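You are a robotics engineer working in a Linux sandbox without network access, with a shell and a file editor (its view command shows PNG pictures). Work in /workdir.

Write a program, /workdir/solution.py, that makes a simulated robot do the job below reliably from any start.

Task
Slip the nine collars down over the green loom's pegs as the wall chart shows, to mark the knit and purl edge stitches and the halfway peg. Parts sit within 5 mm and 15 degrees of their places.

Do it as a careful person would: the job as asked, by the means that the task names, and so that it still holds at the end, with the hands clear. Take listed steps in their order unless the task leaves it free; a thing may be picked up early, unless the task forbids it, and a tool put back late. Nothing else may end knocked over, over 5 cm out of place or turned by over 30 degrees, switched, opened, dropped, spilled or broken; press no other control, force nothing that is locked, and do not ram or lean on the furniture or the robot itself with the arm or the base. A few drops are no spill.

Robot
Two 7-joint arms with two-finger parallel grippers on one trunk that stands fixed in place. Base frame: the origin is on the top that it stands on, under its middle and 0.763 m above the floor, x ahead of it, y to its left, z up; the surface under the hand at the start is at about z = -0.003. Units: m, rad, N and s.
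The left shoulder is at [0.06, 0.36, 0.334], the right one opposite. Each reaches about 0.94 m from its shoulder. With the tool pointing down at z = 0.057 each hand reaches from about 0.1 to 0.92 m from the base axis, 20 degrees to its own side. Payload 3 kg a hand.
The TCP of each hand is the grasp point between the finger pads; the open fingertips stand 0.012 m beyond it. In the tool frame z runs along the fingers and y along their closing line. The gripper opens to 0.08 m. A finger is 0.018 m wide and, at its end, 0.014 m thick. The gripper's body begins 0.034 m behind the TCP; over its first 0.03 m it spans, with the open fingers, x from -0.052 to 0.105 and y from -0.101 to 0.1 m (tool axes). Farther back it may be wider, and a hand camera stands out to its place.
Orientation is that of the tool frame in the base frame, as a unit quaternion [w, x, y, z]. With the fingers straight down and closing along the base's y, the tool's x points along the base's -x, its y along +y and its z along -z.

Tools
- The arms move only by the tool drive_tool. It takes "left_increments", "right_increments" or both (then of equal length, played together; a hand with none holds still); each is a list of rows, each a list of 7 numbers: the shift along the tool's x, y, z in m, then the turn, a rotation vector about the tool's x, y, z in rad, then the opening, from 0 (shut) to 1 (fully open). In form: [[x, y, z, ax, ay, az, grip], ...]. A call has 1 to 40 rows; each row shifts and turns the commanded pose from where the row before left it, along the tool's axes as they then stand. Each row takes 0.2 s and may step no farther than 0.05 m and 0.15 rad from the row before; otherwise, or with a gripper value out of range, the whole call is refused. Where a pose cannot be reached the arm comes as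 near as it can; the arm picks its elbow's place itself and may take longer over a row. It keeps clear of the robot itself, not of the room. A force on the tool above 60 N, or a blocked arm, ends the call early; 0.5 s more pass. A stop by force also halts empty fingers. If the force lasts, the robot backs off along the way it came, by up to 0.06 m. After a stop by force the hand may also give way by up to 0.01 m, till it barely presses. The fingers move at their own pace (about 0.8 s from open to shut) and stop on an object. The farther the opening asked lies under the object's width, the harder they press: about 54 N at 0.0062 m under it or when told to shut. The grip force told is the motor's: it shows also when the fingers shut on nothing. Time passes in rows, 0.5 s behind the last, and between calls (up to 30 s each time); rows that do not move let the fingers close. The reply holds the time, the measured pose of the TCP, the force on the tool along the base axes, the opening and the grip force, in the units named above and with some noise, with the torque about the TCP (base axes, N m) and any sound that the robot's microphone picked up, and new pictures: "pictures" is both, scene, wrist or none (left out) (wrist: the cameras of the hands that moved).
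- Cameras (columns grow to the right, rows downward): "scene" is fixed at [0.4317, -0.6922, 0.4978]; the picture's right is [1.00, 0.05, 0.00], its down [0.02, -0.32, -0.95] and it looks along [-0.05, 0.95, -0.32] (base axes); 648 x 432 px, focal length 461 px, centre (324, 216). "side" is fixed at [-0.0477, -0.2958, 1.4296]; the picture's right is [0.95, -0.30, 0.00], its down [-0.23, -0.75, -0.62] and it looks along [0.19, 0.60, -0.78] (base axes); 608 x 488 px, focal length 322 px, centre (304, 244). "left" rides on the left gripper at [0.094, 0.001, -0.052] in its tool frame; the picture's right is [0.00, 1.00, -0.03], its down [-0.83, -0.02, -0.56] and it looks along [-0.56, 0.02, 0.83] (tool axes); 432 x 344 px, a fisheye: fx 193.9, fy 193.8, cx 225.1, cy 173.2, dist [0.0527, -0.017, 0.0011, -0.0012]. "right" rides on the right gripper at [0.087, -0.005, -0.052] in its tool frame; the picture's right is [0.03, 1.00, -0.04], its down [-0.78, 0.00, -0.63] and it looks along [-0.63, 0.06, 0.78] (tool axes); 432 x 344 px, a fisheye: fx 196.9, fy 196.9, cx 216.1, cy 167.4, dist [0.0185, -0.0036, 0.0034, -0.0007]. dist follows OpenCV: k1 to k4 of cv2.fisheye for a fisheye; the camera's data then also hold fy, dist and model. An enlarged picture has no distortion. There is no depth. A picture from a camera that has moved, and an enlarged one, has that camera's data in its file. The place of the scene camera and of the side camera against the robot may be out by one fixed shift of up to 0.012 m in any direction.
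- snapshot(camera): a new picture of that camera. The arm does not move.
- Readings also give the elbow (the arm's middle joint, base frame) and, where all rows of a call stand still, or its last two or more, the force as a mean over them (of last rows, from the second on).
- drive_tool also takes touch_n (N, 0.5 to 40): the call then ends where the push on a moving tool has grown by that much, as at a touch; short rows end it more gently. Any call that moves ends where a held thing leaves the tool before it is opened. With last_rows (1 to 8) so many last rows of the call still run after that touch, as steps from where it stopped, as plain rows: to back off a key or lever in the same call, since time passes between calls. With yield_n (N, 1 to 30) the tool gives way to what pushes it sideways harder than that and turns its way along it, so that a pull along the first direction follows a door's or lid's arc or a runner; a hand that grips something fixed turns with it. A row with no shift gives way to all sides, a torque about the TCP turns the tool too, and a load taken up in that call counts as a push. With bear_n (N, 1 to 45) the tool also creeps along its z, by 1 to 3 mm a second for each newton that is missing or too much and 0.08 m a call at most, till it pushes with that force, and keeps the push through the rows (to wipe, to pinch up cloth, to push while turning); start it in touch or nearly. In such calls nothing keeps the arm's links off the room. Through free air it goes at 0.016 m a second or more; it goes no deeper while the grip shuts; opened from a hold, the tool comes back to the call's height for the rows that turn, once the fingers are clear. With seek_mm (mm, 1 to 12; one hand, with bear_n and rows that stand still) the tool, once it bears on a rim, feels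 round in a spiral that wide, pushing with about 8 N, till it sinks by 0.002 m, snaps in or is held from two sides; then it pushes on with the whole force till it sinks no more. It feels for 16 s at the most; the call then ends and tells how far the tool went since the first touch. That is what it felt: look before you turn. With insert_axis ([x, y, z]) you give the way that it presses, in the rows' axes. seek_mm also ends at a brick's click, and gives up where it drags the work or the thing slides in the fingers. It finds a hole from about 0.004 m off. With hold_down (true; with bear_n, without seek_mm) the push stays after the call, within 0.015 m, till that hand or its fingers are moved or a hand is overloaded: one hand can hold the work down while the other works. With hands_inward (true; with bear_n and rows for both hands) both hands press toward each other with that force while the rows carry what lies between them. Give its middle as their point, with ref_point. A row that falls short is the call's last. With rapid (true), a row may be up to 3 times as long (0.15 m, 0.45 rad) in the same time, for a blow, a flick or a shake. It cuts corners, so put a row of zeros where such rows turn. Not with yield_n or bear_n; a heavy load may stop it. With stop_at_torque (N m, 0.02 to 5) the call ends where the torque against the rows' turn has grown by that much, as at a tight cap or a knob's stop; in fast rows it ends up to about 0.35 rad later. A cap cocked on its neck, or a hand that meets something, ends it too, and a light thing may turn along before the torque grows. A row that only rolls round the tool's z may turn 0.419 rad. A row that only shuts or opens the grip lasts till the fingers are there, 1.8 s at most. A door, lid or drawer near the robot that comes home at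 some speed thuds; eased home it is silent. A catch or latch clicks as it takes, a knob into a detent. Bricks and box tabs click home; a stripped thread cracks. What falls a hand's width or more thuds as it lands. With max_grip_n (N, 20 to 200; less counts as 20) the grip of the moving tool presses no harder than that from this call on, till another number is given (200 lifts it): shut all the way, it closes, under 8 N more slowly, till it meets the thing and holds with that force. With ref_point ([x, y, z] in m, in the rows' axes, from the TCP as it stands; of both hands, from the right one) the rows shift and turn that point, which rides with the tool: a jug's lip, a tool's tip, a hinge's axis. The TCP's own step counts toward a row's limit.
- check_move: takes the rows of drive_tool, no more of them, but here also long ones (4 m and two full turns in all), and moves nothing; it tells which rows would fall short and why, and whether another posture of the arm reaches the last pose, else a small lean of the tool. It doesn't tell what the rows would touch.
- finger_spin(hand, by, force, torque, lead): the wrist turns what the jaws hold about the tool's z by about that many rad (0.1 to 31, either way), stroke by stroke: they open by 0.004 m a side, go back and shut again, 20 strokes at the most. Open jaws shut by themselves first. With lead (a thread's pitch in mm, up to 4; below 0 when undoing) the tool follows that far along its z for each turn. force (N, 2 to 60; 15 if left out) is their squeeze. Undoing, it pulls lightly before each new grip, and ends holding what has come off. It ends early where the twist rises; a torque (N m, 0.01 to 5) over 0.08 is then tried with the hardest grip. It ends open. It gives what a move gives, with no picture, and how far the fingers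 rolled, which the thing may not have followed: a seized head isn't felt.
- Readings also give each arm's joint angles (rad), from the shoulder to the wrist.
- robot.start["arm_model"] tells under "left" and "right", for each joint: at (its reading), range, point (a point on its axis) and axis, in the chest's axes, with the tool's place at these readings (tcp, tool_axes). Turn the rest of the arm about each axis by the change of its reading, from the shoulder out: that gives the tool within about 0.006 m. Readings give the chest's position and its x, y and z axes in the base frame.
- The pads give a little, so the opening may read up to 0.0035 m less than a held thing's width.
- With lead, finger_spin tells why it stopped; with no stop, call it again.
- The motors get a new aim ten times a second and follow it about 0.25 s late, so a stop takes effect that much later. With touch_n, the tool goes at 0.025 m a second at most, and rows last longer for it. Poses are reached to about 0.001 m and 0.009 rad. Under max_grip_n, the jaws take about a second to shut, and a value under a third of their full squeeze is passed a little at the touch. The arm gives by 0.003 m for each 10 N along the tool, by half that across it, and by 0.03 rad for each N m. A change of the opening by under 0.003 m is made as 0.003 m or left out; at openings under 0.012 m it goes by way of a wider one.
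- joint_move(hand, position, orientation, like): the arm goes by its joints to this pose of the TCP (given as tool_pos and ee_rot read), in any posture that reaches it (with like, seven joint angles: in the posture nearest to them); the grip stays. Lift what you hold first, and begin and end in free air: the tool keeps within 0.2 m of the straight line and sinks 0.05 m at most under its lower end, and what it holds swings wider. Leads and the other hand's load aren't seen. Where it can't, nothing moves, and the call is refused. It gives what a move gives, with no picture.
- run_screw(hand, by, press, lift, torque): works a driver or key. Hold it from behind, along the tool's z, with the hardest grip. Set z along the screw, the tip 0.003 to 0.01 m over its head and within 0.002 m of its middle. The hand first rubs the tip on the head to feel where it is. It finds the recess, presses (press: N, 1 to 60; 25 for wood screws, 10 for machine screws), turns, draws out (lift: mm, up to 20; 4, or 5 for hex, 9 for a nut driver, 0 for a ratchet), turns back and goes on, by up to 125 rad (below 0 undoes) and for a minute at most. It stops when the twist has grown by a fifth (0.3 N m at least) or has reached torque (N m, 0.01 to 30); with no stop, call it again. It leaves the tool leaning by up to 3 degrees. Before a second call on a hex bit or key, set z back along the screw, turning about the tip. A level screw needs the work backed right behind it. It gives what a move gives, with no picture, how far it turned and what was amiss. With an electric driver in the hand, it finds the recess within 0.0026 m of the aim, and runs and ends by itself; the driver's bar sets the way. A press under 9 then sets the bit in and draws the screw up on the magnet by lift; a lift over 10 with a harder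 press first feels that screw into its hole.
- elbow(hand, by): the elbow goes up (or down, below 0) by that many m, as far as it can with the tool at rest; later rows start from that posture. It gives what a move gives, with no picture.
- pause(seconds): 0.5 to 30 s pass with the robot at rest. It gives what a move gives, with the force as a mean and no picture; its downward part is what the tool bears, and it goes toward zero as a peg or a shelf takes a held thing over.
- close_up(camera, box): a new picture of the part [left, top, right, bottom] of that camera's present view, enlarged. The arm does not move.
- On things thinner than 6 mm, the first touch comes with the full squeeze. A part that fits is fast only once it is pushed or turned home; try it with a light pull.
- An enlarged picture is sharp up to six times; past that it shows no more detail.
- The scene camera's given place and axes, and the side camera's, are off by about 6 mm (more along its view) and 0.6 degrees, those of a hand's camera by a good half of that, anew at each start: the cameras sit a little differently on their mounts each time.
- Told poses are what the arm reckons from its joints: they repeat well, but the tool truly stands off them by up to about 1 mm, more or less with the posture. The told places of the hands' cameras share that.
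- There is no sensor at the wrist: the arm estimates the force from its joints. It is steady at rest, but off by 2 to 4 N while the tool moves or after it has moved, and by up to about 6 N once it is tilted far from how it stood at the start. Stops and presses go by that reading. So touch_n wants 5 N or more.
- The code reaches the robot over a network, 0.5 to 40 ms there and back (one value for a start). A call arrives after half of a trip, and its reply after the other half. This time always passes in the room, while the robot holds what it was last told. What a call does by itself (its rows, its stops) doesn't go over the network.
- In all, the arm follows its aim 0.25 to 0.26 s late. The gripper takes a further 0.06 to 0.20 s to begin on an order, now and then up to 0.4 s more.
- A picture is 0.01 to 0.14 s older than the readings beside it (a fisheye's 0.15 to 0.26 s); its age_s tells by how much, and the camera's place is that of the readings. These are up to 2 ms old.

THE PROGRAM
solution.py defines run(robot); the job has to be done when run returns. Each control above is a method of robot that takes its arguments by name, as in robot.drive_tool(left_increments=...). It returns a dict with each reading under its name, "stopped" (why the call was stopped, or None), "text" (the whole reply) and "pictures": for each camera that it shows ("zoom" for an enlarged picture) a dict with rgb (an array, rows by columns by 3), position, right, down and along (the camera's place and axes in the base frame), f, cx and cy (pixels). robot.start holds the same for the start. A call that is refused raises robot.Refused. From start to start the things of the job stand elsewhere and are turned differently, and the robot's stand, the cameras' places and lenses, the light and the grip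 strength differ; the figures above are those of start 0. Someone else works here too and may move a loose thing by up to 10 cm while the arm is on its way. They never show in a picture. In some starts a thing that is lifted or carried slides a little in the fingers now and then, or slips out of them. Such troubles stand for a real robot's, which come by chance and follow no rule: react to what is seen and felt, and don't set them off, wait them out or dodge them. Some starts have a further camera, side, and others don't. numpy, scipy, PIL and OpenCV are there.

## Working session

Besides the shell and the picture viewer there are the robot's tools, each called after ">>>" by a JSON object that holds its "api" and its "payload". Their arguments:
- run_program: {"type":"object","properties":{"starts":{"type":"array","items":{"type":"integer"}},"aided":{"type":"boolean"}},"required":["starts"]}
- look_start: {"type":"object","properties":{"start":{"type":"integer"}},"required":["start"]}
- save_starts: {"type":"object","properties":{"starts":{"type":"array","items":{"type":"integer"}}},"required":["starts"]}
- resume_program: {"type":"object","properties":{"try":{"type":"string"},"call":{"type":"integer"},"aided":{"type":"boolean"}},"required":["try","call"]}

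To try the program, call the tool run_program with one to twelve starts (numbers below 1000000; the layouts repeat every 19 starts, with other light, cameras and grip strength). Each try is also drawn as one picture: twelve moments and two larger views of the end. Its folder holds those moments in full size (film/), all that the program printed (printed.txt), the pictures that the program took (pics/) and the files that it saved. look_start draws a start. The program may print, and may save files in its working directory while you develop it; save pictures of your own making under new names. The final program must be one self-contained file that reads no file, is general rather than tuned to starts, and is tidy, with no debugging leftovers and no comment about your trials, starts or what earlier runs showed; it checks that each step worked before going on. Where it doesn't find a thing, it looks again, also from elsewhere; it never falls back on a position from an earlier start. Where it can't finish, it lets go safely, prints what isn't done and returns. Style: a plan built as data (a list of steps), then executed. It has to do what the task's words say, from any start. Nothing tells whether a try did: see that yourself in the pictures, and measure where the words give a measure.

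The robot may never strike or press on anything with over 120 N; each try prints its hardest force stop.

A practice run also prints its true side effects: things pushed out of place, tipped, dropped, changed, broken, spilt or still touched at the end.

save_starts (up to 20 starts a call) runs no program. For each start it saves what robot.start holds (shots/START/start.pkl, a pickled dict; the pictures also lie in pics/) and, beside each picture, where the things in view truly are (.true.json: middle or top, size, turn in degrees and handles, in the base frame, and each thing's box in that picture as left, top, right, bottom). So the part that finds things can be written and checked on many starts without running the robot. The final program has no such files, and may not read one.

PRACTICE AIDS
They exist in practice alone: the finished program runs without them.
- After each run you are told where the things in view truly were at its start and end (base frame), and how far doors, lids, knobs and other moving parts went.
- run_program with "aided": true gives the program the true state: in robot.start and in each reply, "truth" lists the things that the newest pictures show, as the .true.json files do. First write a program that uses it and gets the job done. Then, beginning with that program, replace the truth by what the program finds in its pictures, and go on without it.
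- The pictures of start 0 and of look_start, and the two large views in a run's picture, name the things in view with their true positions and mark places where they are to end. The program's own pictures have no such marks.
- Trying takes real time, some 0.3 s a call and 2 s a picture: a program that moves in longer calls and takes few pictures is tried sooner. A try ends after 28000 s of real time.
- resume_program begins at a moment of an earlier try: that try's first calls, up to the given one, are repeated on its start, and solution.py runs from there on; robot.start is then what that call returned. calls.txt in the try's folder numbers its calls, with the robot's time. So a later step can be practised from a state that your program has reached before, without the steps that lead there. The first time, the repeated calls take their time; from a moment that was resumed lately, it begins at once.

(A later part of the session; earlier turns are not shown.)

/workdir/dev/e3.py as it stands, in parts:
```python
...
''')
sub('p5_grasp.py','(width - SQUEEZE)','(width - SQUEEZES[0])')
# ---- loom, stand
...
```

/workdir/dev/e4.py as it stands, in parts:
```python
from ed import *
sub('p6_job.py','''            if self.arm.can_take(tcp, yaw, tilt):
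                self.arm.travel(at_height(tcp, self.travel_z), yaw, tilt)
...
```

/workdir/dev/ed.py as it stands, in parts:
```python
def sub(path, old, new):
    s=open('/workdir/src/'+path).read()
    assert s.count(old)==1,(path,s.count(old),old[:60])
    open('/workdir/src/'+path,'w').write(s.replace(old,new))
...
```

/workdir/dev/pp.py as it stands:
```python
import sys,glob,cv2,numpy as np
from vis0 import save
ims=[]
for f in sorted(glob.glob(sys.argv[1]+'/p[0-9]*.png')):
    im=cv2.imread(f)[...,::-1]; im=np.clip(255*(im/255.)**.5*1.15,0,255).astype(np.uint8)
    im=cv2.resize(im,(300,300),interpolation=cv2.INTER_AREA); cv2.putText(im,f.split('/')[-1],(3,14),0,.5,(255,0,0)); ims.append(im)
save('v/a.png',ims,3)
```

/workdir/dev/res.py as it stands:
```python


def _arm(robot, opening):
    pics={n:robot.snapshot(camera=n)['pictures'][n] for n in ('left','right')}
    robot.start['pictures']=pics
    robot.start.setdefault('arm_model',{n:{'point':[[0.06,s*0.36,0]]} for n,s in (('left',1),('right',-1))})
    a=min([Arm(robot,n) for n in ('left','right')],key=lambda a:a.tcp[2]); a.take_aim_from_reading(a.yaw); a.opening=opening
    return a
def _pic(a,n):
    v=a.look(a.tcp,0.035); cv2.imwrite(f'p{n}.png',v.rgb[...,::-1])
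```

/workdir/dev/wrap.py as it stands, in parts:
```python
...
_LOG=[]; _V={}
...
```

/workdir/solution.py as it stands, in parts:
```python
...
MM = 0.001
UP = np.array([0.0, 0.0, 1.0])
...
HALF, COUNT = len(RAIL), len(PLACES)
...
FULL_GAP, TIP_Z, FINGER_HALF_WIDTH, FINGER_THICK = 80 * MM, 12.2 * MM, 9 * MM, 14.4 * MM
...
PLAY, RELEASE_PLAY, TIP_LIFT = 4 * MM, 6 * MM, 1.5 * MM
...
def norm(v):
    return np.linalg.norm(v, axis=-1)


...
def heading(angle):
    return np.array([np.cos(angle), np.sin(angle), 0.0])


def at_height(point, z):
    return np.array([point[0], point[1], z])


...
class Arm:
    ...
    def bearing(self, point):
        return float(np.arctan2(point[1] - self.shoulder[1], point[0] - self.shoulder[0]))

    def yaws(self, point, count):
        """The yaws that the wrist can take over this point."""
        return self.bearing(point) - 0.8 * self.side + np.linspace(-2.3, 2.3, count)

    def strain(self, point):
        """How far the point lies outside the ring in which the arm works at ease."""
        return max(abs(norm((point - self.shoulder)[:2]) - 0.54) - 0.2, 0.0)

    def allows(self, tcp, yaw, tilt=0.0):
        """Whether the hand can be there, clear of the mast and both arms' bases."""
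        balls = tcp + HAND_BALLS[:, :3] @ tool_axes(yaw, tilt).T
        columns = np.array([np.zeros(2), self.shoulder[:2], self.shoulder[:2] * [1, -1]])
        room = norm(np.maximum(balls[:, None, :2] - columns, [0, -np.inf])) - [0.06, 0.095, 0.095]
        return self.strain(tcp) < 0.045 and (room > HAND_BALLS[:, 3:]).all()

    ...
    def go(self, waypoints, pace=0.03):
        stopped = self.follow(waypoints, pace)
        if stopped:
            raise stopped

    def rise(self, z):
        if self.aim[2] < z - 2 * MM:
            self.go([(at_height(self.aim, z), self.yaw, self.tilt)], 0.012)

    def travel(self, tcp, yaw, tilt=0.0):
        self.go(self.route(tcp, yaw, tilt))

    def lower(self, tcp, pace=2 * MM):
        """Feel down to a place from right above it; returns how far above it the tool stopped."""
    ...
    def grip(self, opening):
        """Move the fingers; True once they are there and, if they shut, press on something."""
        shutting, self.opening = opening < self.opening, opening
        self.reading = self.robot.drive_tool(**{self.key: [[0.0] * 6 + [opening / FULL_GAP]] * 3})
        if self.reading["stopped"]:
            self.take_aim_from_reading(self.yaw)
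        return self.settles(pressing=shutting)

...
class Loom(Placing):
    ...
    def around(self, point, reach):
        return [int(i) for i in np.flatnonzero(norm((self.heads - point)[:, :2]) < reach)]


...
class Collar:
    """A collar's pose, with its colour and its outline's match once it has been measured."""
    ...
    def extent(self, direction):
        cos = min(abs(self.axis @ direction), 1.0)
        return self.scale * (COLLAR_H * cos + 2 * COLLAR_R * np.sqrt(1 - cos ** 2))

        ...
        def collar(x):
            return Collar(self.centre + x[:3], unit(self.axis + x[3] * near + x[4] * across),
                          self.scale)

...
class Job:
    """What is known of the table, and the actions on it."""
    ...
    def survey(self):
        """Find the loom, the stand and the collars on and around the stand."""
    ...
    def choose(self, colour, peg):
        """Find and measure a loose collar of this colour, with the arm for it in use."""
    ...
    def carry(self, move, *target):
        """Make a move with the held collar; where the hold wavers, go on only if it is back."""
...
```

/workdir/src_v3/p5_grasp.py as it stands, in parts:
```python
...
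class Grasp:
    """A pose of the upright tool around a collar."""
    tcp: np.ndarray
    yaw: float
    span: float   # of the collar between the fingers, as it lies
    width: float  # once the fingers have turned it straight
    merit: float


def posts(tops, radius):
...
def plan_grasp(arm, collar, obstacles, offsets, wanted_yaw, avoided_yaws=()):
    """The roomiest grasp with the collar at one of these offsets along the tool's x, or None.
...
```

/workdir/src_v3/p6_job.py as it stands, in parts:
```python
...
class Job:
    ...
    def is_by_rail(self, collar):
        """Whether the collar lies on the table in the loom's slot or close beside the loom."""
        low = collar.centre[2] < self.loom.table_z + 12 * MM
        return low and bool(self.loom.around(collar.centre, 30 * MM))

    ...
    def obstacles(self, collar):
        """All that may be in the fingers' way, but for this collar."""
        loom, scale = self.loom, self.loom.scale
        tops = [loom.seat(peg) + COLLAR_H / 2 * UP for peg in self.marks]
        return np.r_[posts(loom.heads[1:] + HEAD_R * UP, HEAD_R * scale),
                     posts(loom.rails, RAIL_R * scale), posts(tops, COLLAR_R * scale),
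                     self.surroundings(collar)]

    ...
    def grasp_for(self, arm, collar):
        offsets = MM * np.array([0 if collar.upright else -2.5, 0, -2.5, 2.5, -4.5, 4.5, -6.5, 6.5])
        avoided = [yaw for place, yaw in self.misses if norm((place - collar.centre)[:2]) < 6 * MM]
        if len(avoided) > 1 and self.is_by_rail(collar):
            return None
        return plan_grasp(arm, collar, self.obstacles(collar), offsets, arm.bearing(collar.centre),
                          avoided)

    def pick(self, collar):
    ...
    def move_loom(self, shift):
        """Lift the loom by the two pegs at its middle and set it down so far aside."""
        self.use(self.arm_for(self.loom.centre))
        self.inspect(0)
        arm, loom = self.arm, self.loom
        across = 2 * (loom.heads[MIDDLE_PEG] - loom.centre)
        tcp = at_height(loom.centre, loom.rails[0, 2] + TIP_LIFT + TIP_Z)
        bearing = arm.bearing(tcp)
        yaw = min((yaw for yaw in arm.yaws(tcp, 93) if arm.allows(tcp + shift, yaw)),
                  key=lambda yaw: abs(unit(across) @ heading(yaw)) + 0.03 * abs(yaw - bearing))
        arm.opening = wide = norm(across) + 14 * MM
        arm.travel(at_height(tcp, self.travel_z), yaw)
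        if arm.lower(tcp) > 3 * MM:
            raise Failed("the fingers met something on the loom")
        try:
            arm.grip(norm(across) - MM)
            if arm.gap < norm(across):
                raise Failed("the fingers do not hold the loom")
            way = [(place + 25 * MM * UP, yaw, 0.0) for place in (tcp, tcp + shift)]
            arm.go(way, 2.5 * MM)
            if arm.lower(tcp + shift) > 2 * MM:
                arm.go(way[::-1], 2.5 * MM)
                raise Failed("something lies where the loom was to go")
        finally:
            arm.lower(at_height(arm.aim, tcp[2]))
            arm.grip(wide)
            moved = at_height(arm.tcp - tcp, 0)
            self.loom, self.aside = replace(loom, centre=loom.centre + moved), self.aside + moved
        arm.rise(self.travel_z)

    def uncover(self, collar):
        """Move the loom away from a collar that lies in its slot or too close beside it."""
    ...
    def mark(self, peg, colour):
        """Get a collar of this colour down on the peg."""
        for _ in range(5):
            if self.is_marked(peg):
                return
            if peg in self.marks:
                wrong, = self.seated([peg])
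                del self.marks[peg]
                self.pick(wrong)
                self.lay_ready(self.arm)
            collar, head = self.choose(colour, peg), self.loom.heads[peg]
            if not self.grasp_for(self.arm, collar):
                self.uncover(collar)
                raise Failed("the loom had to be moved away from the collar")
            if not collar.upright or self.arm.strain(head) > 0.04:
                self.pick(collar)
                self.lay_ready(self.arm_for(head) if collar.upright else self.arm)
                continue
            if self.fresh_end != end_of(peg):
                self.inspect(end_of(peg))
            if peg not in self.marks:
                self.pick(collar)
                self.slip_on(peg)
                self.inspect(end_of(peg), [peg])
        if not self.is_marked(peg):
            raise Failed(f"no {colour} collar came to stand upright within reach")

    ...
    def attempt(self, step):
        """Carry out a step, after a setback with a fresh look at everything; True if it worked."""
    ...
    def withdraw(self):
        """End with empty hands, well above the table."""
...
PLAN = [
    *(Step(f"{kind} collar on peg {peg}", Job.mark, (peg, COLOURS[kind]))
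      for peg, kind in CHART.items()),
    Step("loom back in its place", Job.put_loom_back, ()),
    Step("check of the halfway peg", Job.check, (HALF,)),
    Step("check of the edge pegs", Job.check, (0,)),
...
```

```bash
cd /workdir; cat src/p*.py dev/res.py > solution.py; cat >> solution.py <<'EOF'
def run(robot):
    np.set_printoptions(precision=4,suppress=True)
    a=_arm(robot,0.03); job=Job(robot); job.arms=[a if b.name==a.name else b for b in job.arms]; job.arm=a
    job.suspects=[a.tcp]; job.survey(); loom=job.loom
    c=job.choose('orange',69); a=job.arm
    print(a.name,repr(loom),repr(c),'above table',c.centre[2]-loom.table_z,'rail',loom.rails[0,2]-loom.table_z)
    rails=loom.rails; side=np.arange(len(rails))%COUNT<HALF
    p=[r[norm((r-c.centre)[:,:2]).argsort()[:5]] for r in (rails[side],rails[~side])]
    along=np.linalg.svd(np.concatenate([q-q.mean(0) for q in p]))[2][0]; mid=(p[0].mean(0)+p[1].mean(0))/2
    mid=mid+along*((c.centre-mid)@along); print('mid',mid,'along',along)
    yaw=min((y for y in a.yaws(mid,185) if a.allows(mid,y)),key=lambda y:abs(along@heading(y))+.01*abs(y-a.bearing(mid)))
    a.opening=.017; a.travel(at_height(mid,job.travel_z),yaw); _pic(a,0)
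    print('stop above',a.lower(mid+(TIP_Z-.004)*UP,1*MM)-.004, a.tcp, yaw); _pic(a,1)
    print(a.grip(.009),a.gap,a.reading[a.name+'_gripper_force']); _pic(a,2)
    a.go([(a.aim+.008*UP,yaw,0.)],.002); _pic(a,3)
    a.rise(job.travel_z); _pic(a,4)
EOF
```

```text
(no output)
```

>>> {"api": "resume_program", "payload": {"try": "049_start124", "call": 348}}

```text
start 124: the program crashed; ended at 389 s after 6 calls; force stops 0; side effects: none; picture: runs/050_start124/film.png
truly, at the start (base frame, m): serpentine knitting loom middle [0.364, 0.027, 0.014], turned -79.0 degrees; purl peg collar middle [0.262, -0.168, 0.013], turned -39.0 degrees; halfway peg collar middle [0.284, -0.153, 0.013], turned 8.0 degrees; hook pot middle [0.727, 0.073, 0.047], turned -116.0 degrees; pencil middle [0.616, 0.105, -0.001], turned 21.0 degrees; crochet hook middle [0.555, -0.005, -0.002], turned -61.0 degrees; knitted swatch middle [0.402, -0.44, 0.0], its own corners [[0.282, -0.368, 0.0], [0.322, -0.55, 0.001], [0.515, -0.509, 0.0], [0.475, -0.326, 0.0]], 100% lying open; pattern sheet middle [0.61, 0.249, -0.004], its own corners [[0.511, 0.33, -0.004], [0.567, 0.128, -0.004], [0.71, 0.167, -0.004], [0.653, 0.37, -0.004]], 100% lying open; crochet hook middle [0.66, -0.095, 0.0], turned -101.0 degrees; leftover yarn middle [0.685, -0.372, 0.014]; yarn cake middle [0.649, -0.591, 0.025], turned 157.0 degrees; notions dish middle [0.769, -0.092, 0.011], turned -88.0 degrees; ring stitch marker middle [0.357, -0.317, -0.004], turned -35.0 degrees; ring stitch marker middle [0.33, -0.311, -0.004], turned -28.0 degrees; winder spindle middle [0.784, -0.527, 0.076], turned to 0.0 degrees (shut 0.0, open 360.0); yarn scale middle [0.411, -0.655, 0.004],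 turned -87.0 degrees
truly, at the end (base frame, m): serpentine knitting loom middle [0.363, 0.027, 0.014], turned -80.0 degrees; knit peg collar middle [0.319, -0.055, 0.012], turned 109.0 degrees; purl peg collar middle [0.332, -0.11, 0.012], turned 27.0 degrees; knit peg collar middle [0.352, -0.072, 0.012], turned 100.0 degrees; purl peg collar middle [0.322, -0.073, 0.014], turned 55.0 degrees; knit peg collar middle [0.346, -0.034, 0.011], turned 143.0 degrees; purl peg collar middle [0.35, -0.054, 0.012], turned 22.0 degrees; knit peg collar middle [0.326, -0.092, 0.012], turned 2.0 degrees; purl peg collar middle [0.332, -0.024, 0.011], turned -41.0 degrees; halfway peg collar middle [0.376, 0.023, 0.005], turned -30.0 degrees; crochet hook middle [0.555, -0.005, -0.002], turned -61.0 degrees; pencil middle [0.616, 0.105, -0.001], turned 21.0 degrees; collar stand middle [0.258, -0.094, 0.008], turned -84.0 degrees; pattern sheet middle [0.61, 0.249, -0.004], its own corners [[0.511, 0.33, -0.004], [0.567, 0.128, -0.004], [0.71, 0.167, -0.004], [0.653, 0.37, -0.004]], 100% lying open; loom hook middle [0.215, 0.351, 0.001], turned 43.0 degrees; crochet hook middle [0.66, -0.095, 0.0], turned -101.0 degrees
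truly, parts that move: winder spindle turns from 0 (shut) to 360 (open) degrees: 0 at the start, 0 to 0 on the way, 0 at the end; lamp key slides from 0 (shut) to 1 (open) mm: -0 at the start, -0 to -0 on the way, -0 at the end; spot key slides from 0 (shut) to 1 (open) mm: -0 at the start, -0 to -0 on the way, -0 at the end; yarn scale tare button slides from 0 (shut) to 2 (open) mm: -0 at the start, -0 to -0 on the way, -0 at the end
Traceback (most recent call last):
  File "solution.py", line 1517, in run
    job.suspects=[a.tcp]; job.survey(); loom=job.loom
                          ~~~~~~~~~~^^
  File "solution.py", line 1063, in survey
    self.use(self.arm or min(self.arms, key=lambda arm: norm(arm.tcp - OVERVIEWS[0])))
    ~~~~~~~~^^^^^^^^^^^^^^^^^^^^^^^^^^^^^^^^^^^^^^^^^^^^^^^^^^^^^^^^^^^^^^^^^^^^^^^^^^
  File "solution.py", line 1057, in use
    arm.calibrate()
    ~~~~~~~~~~~~~^^
  File "solution.py", line 480, in calibrate
    raise Failed(f"the {self.name} camera does not make out its fingers")
<run_path>.Failed: the left camera does not make out its fingers
```

```bash
cd /workdir; cp solution.py /tmp/exp1.py; cp solution_v3.py solution.py; python3 dev/pp.py runs/050_start124
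```

```text
Traceback (most recent call last):
  File "/workdir/dev/pp.py", line 7, in <module>
    save('v/a.png',ims,3)
    ~~~~^^^^^^^^^^^^^^^^^
  File "/workdir/dev/vis0.py", line 46, in save
    h=max(i.shape[0] for i in ims);w=max(i.shape[1] for i in ims)
ValueError: max() iterable argument is empty
```

View /workdir/v/a.png

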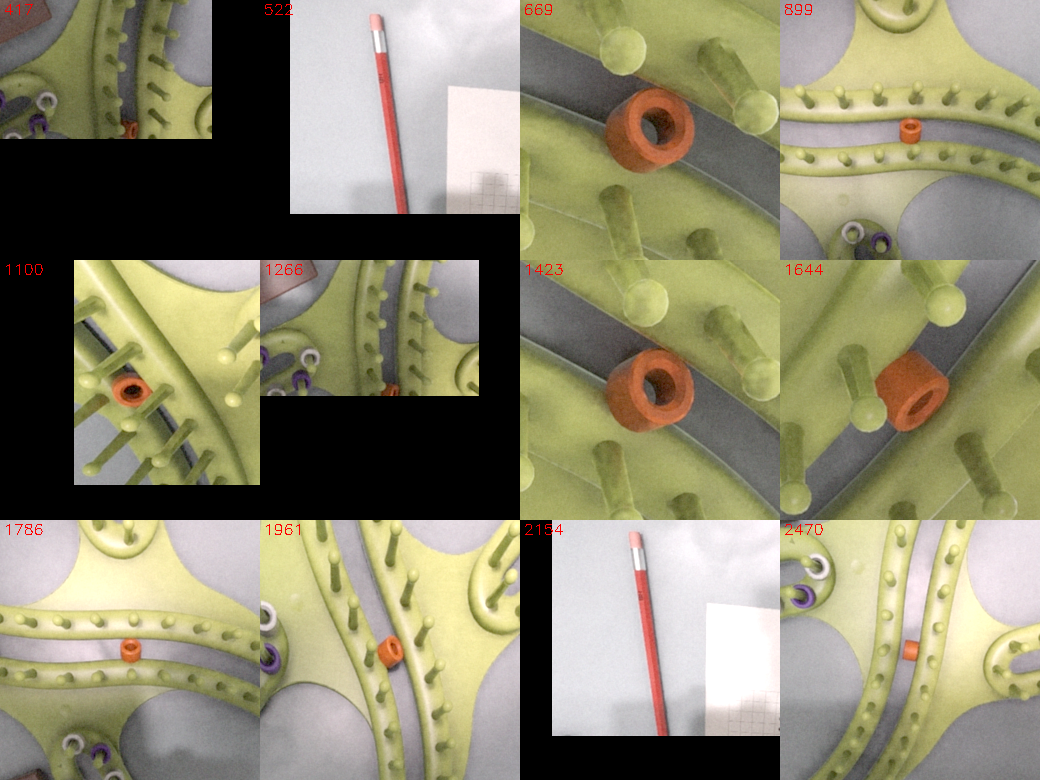

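```bash
cd /workdir; sed 's/a=_arm(robot,0.03)/a=_arm(robot,FULL_GAP)/' /tmp/exp1.py > solution.py
```

```text
(no output)
```

>>> {"api": "resume_program", "payload": {"try": "049_start124", "call": 348}}

```text
start 124: the program ran to its end; ended at 556 s after 147 calls; force stops 0; side effects: none; picture: runs/051_start124/film.png
truly, at the start (base frame, m): serpentine knitting loom middle [0.364, 0.027, 0.014], turned -79.0 degrees; purl peg collar middle [0.262, -0.168, 0.013], turned -39.0 degrees; halfway peg collar middle [0.284, -0.153, 0.013], turned 8.0 degrees; hook pot middle [0.727, 0.073, 0.047], turned -116.0 degrees; pencil middle [0.616, 0.105, -0.001], turned 21.0 degrees; crochet hook middle [0.555, -0.005, -0.002], turned -61.0 degrees; knitted swatch middle [0.402, -0.44, 0.0], its own corners [[0.282, -0.368, 0.0], [0.322, -0.55, 0.001], [0.515, -0.509, 0.0], [0.475, -0.326, 0.0]], 100% lying open; pattern sheet middle [0.61, 0.249, -0.004], its own corners [[0.511, 0.33, -0.004], [0.567, 0.128, -0.004], [0.71, 0.167, -0.004], [0.653, 0.37, -0.004]], 100% lying open; crochet hook middle [0.66, -0.095, 0.0], turned -101.0 degrees; leftover yarn middle [0.685, -0.372, 0.014]; yarn cake middle [0.649, -0.591, 0.025], turned 157.0 degrees; notions dish middle [0.769, -0.092, 0.011], turned -88.0 degrees; ring stitch marker middle [0.357, -0.317, -0.004], turned -35.0 degrees; ring stitch marker middle [0.33, -0.311, -0.004], turned -28.0 degrees; winder spindle middle [0.784, -0.527, 0.076], turned to 0.0 degrees (shut 0.0, open 360.0); yarn scale middle [0.411, -0.655, 0.004], turned -87.0 degrees
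truly, at the end (base frame, m): serpentine knitting loom middle [0.364, 0.027, 0.014], turned -80.0 degrees; purl peg collar middle [0.333, -0.111, 0.011], turned 26.0 degrees; knit peg collar middle [0.353, -0.072, 0.011], turned 100.0 degrees; purl peg collar middle [0.322, -0.073, 0.014], turned 54.0 degrees; purl peg collar middle [0.351, -0.054, 0.011], turned 18.0 degrees; knit peg collar middle [0.328, -0.092, 0.011], turned 4.0 degrees; purl peg collar middle [0.333, -0.024, 0.011], turned -39.0 degrees; halfway peg collar middle [0.376, 0.025, 0.001], turned -13.0 degrees; collar stand middle [0.258, -0.094, 0.008], turned -84.0 degrees; crochet hook middle [0.555, -0.005, -0.002], turned -61.0 degrees; pencil middle [0.616, 0.105, -0.001], turned 21.0 degrees; crochet hook middle [0.66, -0.095, 0.0], turned -101.0 degrees; coil stitch marker middle [0.292, -0.279, -0.004], turned -110.0 degrees; lamp remote middle [0.595, -0.205, 0.001], turned -42.0 degrees; oval stitch marker middle [0.279, -0.282, -0.004], turned -81.0 degrees; pattern sheet middle [0.61, 0.249, -0.004], its own corners [[0.511, 0.33, -0.004], [0.567, 0.128, -0.004], [0.71, 0.167, -0.004], [0.653, 0.37, -0.004]], 100% lying open
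truly, parts that move: winder spindle turns from 0 (shut) to 360 (open) degrees: 0 at the start, 0 to 0 on the way, 0 at the end; lamp key slides from 0 (shut) to 1 (open) mm: -0 at the start, -0 to -0 on the way, -0 at the end; spot key slides from 0 (shut) to 1 (open) mm: -0 at the start, -0 to -0 on the way, -0 at the end; count key slides from 0 (shut) to 1 (open) mm: -0 at the start, -0 to -0 on the way, -0 at the end
left Loom(centre=array([0.3637, 0.0268, 0.0299]), yaw=-1.3913568142438786, scale=1.0711101041295619) Collar(centre=array([0.376 , 0.0236, 0.0061]), axis=array([0.1307, 0.625 , 0.7696]), scale=1.0711101041295619, colour='orange', match=0.5894001856522727) above table 0.011613630975602522 rail 0.01231776619748996
mid [0.3761 0.024  0.0068] along [ 0.975  -0.2223  0.    ]
stop above -0.0001058782243722467 [0.3762 0.0242 0.0189] -1.7906218887045857
False 0.0097 0.0
```

```bash
cd /workdir; cp solution.py /tmp/exp1.py; cp solution_v3.py solution.py; rm v/a.png; python3 dev/pp.py runs/051_start124
```

```text
(no output)
```

View /workdir/v/a.png

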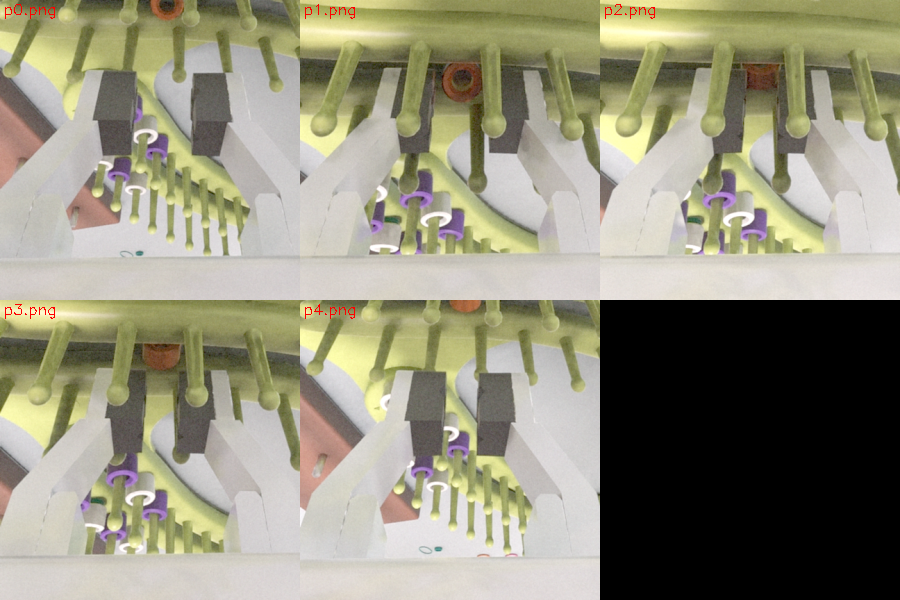

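```bash
cd /workdir; diff -rq src src_v3; python3 - <<'EOF'
import sys; sys.path.insert(0,'/workdir/dev')
from ed import *
sub('p5_grasp.py','''    merit: float
''','''    merit: float
    firm: bool = True
''')
f='p6_job.py'
sub(f,'''        return plan_grasp(arm, collar, self.obstacles(collar), offsets, arm.bearing(collar.centre),
                          avoided)
''','''        around = self.obstacles(collar), offsets, arm.bearing(collar.centre)
        grasp = plan_grasp(arm, collar, *around, avoided)
        if grasp or avoided or not self.loom.around(collar.centre, 20 * MM):
            return grasp
        return plan_pinch(arm, collar, self.loom.rails[0, 2], *around)
''')
sub(f,'''            if not self.grasp_for(self.arm, collar):
                self.uncover(collar)
''','''            grasp = self.grasp_for(self.arm, collar)
            if not grasp:
                self.uncover(collar)
''')
sub(f,'''            if not collar.upright or self.arm.strain(head) > 0.04:
''','''            if not collar.upright or not grasp.firm or self.arm.strain(head) > 0.04:
''')
sub(f,'''            if arm.lower(tcp + shift) > 2 * MM:
''','''            if arm.lower(tcp + shift) > 2 * MM and arm.lower(tcp + shift, pace=1 * MM) > 2 * MM:
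''')
sub(f,'''        low = collar.centre[2] < self.loom.table_z + 12 * MM
''','''        low = collar.centre[2] < self.loom.table_z + 14 * MM
''')
sub(f,'"""Whether the collar lies on the table in the loom\'s slot or close beside the loom."""','"""Whether the collar lies down in the loom\'s slot or close beside the loom."""')
open('/workdir/src/p5_grasp.py','a').write('''

def plan_pinch(arm, collar, z, *around):
    """A grasp of what a collar between the rails shows above the height z, or None.

    It either brings the collar out or squeezes it through to the table.
    """
    if collar.centre[2] + collar.half_height < z + 1 * MM:
        return None
    top = Collar(collar.centre, UP, 0.85 * collar.scale)
    top.centre = at_height(collar.centre, z - TIP_LIFT + top.half_height)
    grasp = plan_grasp(arm, top, *around)
    if not grasp or grasp.merit < -4 * MM:
        return None
    span = collar.extent(heading(grasp.yaw + np.pi / 2))
    return replace(grasp, span=span, merit=grasp.merit - 20 * MM, firm=False)
''')
EOF
cat > dev/res69.py <<'EOF'


def run(robot):
    a=_arm(robot,FULL_GAP); job=Job(robot); job.arms=[a if b.name==a.name else b for b in job.arms]; job.arm=a
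    for step in PLAN[8:9]+PLAN[8:]: print(step.text,job.attempt(step))
    job.withdraw(); print(job.marks)
EOF
cat src/p*.py dev/res.py dev/res69.py dev/wrap.py > solution.py
```

```text
(no output)
```

>>> {"api": "resume_program", "payload": {"try": "049_start124", "call": 348}}

```text
start 124: the program ran to its end; ended at 522 s after 126 calls; force stops 0; side effects: none; picture: runs/052_start124/film.png
truly, at the start (base frame, m): serpentine knitting loom middle [0.364, 0.027, 0.014], turned -79.0 degrees; purl peg collar middle [0.262, -0.168, 0.013], turned -39.0 degrees; halfway peg collar middle [0.284, -0.153, 0.013], turned 8.0 degrees; hook pot middle [0.727, 0.073, 0.047], turned -116.0 degrees; pencil middle [0.616, 0.105, -0.001], turned 21.0 degrees; crochet hook middle [0.555, -0.005, -0.002], turned -61.0 degrees; knitted swatch middle [0.402, -0.44, 0.0], its own corners [[0.282, -0.368, 0.0], [0.322, -0.55, 0.001], [0.515, -0.509, 0.0], [0.475, -0.326, 0.0]], 100% lying open; pattern sheet middle [0.61, 0.249, -0.004], its own corners [[0.511, 0.33, -0.004], [0.567, 0.128, -0.004], [0.71, 0.167, -0.004], [0.653, 0.37, -0.004]], 100% lying open; crochet hook middle [0.66, -0.095, 0.0], turned -101.0 degrees; leftover yarn middle [0.685, -0.372, 0.014]; yarn cake middle [0.649, -0.591, 0.025], turned 157.0 degrees; notions dish middle [0.769, -0.092, 0.011], turned -88.0 degrees; ring stitch marker middle [0.357, -0.317, -0.004], turned -35.0 degrees; ring stitch marker middle [0.33, -0.311, -0.004], turned -28.0 degrees; winder spindle middle [0.784, -0.527, 0.076], turned to 0.0 degrees (shut 0.0, open 360.0); yarn scale middle [0.411, -0.655, 0.004], turned -87.0 degrees
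truly, at the end (base frame, m): serpentine knitting loom middle [0.363, 0.027, 0.014], turned -80.0 degrees; knit peg collar middle [0.32, -0.054, 0.012], turned 109.0 degrees; purl peg collar middle [0.332, -0.11, 0.012], turned 27.0 degrees; knit peg collar middle [0.352, -0.072, 0.012], turned 101.0 degrees; purl peg collar middle [0.322, -0.073, 0.014], turned 54.0 degrees; knit peg collar middle [0.347, -0.034, 0.011], turned 142.0 degrees; purl peg collar middle [0.35, -0.054, 0.011], turned 22.0 degrees; knit peg collar middle [0.326, -0.092, 0.012], turned 2.0 degrees; purl peg collar middle [0.332, -0.024, 0.011], turned -41.0 degrees; crochet hook middle [0.555, -0.005, -0.002], turned -61.0 degrees; pencil middle [0.616, 0.105, -0.001], turned 21.0 degrees; pattern sheet middle [0.61, 0.249, -0.004], its own corners [[0.511, 0.33, -0.004], [0.567, 0.128, -0.004], [0.71, 0.167, -0.004], [0.653, 0.37, -0.004]], 100% lying open; hook pot middle [0.727, 0.073, 0.047], turned -116.0 degrees; collar stand middle [0.258, -0.094, 0.008], turned -84.0 degrees; crochet hook middle [0.66, -0.095, 0.0], turned -101.0 degrees; loom hook middle [0.215, 0.351, 0.001], turned 43.0 degrees
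truly, parts that move: winder spindle turns from 0 (shut) to 360 (open) degrees: 0 at the start, 0 to 0 on the way, 0 at the end; lamp key slides from 0 (shut) to 1 (open) mm: -0 at the start, -0 to -0 on the way, -0 at the end; spot key slides from 0 (shut) to 1 (open) mm: -0 at the start, -0 to -0 on the way, -0 at the end; count key slides from 0 (shut) to 1 (open) mm: -0 at the start, -0 to -0 on the way, -0 at the end
halfway collar on peg 69 True
halfway collar on peg 69 True
loom back in its place True
check of the halfway peg True
check of the edge pegs True
{69: 'orange', 1: 'purple', 2: 'white', 3: 'purple', 4: 'white', 134: 'purple', 135: 'white', 136: 'purple', 137: 'white'}
```

```bash
cd /workdir; cp solution_v3.py solution.py; python3 dev/brief.py runs/052* | cut -c1-200
```

```text
== runs/052_start124 (194, 12)
0 survey 
12 oL (376,23,6) mer-19.5 lo0.5,1 g9.4:10.1/5 DOWN0.84 lo0.6,1/5N 
26 o (401,-50,0) mer4.0 lo0.4,-1 g11.3:11.5/3 mh1.0,.0,.95 >69 mh.9,.1,.85 dr0.9 lo0.4,14/10N STOP  the force on the tool c lo0.9,-0/9N  0:0.5 
```

```bash
cd /workdir; grep -c plan_pinch src/*.py | tr '\n' ' '; cat > dev/mid.py <<'EOF'


_so=Job.slip_on; _n=0
def _s(self,peg):
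    global _n
    if _n<2:
        _n+=1; a=self.arm; h=self.loom.heads
        rng=np.random.default_rng(int(self.loom.centre[0]*1e7)+_n); k=rng.integers(-3,4)
        p=(h[37+k]+h[106-k])/2+rng.uniform(-.004,.004,3)
        self.carry(a.travel,at_height(p,a.aim[2]),a.yaw); o=a.opening; a.grip(o+.008); a.grip(o)
        _LOG.append(['DROP',[p],None,None])
    _so(self,peg)
Job.slip_on=_s
def _run(robot):
    job=Job(robot)
    done=[job.attempt(step) for step in PLAN[8:9]+PLAN[8:11]]
    job.withdraw(); print(done,job.marks)
EOF
cat src/p*.py dev/wrap.py dev/mid.py > solution.py
```

```text
src/p1_base.py:0 src/p2_arm.py:0 src/p3_loom.py:0 src/p4_collars.py:0 src/p5_grasp.py:1 src/p6_job.py:1 
```

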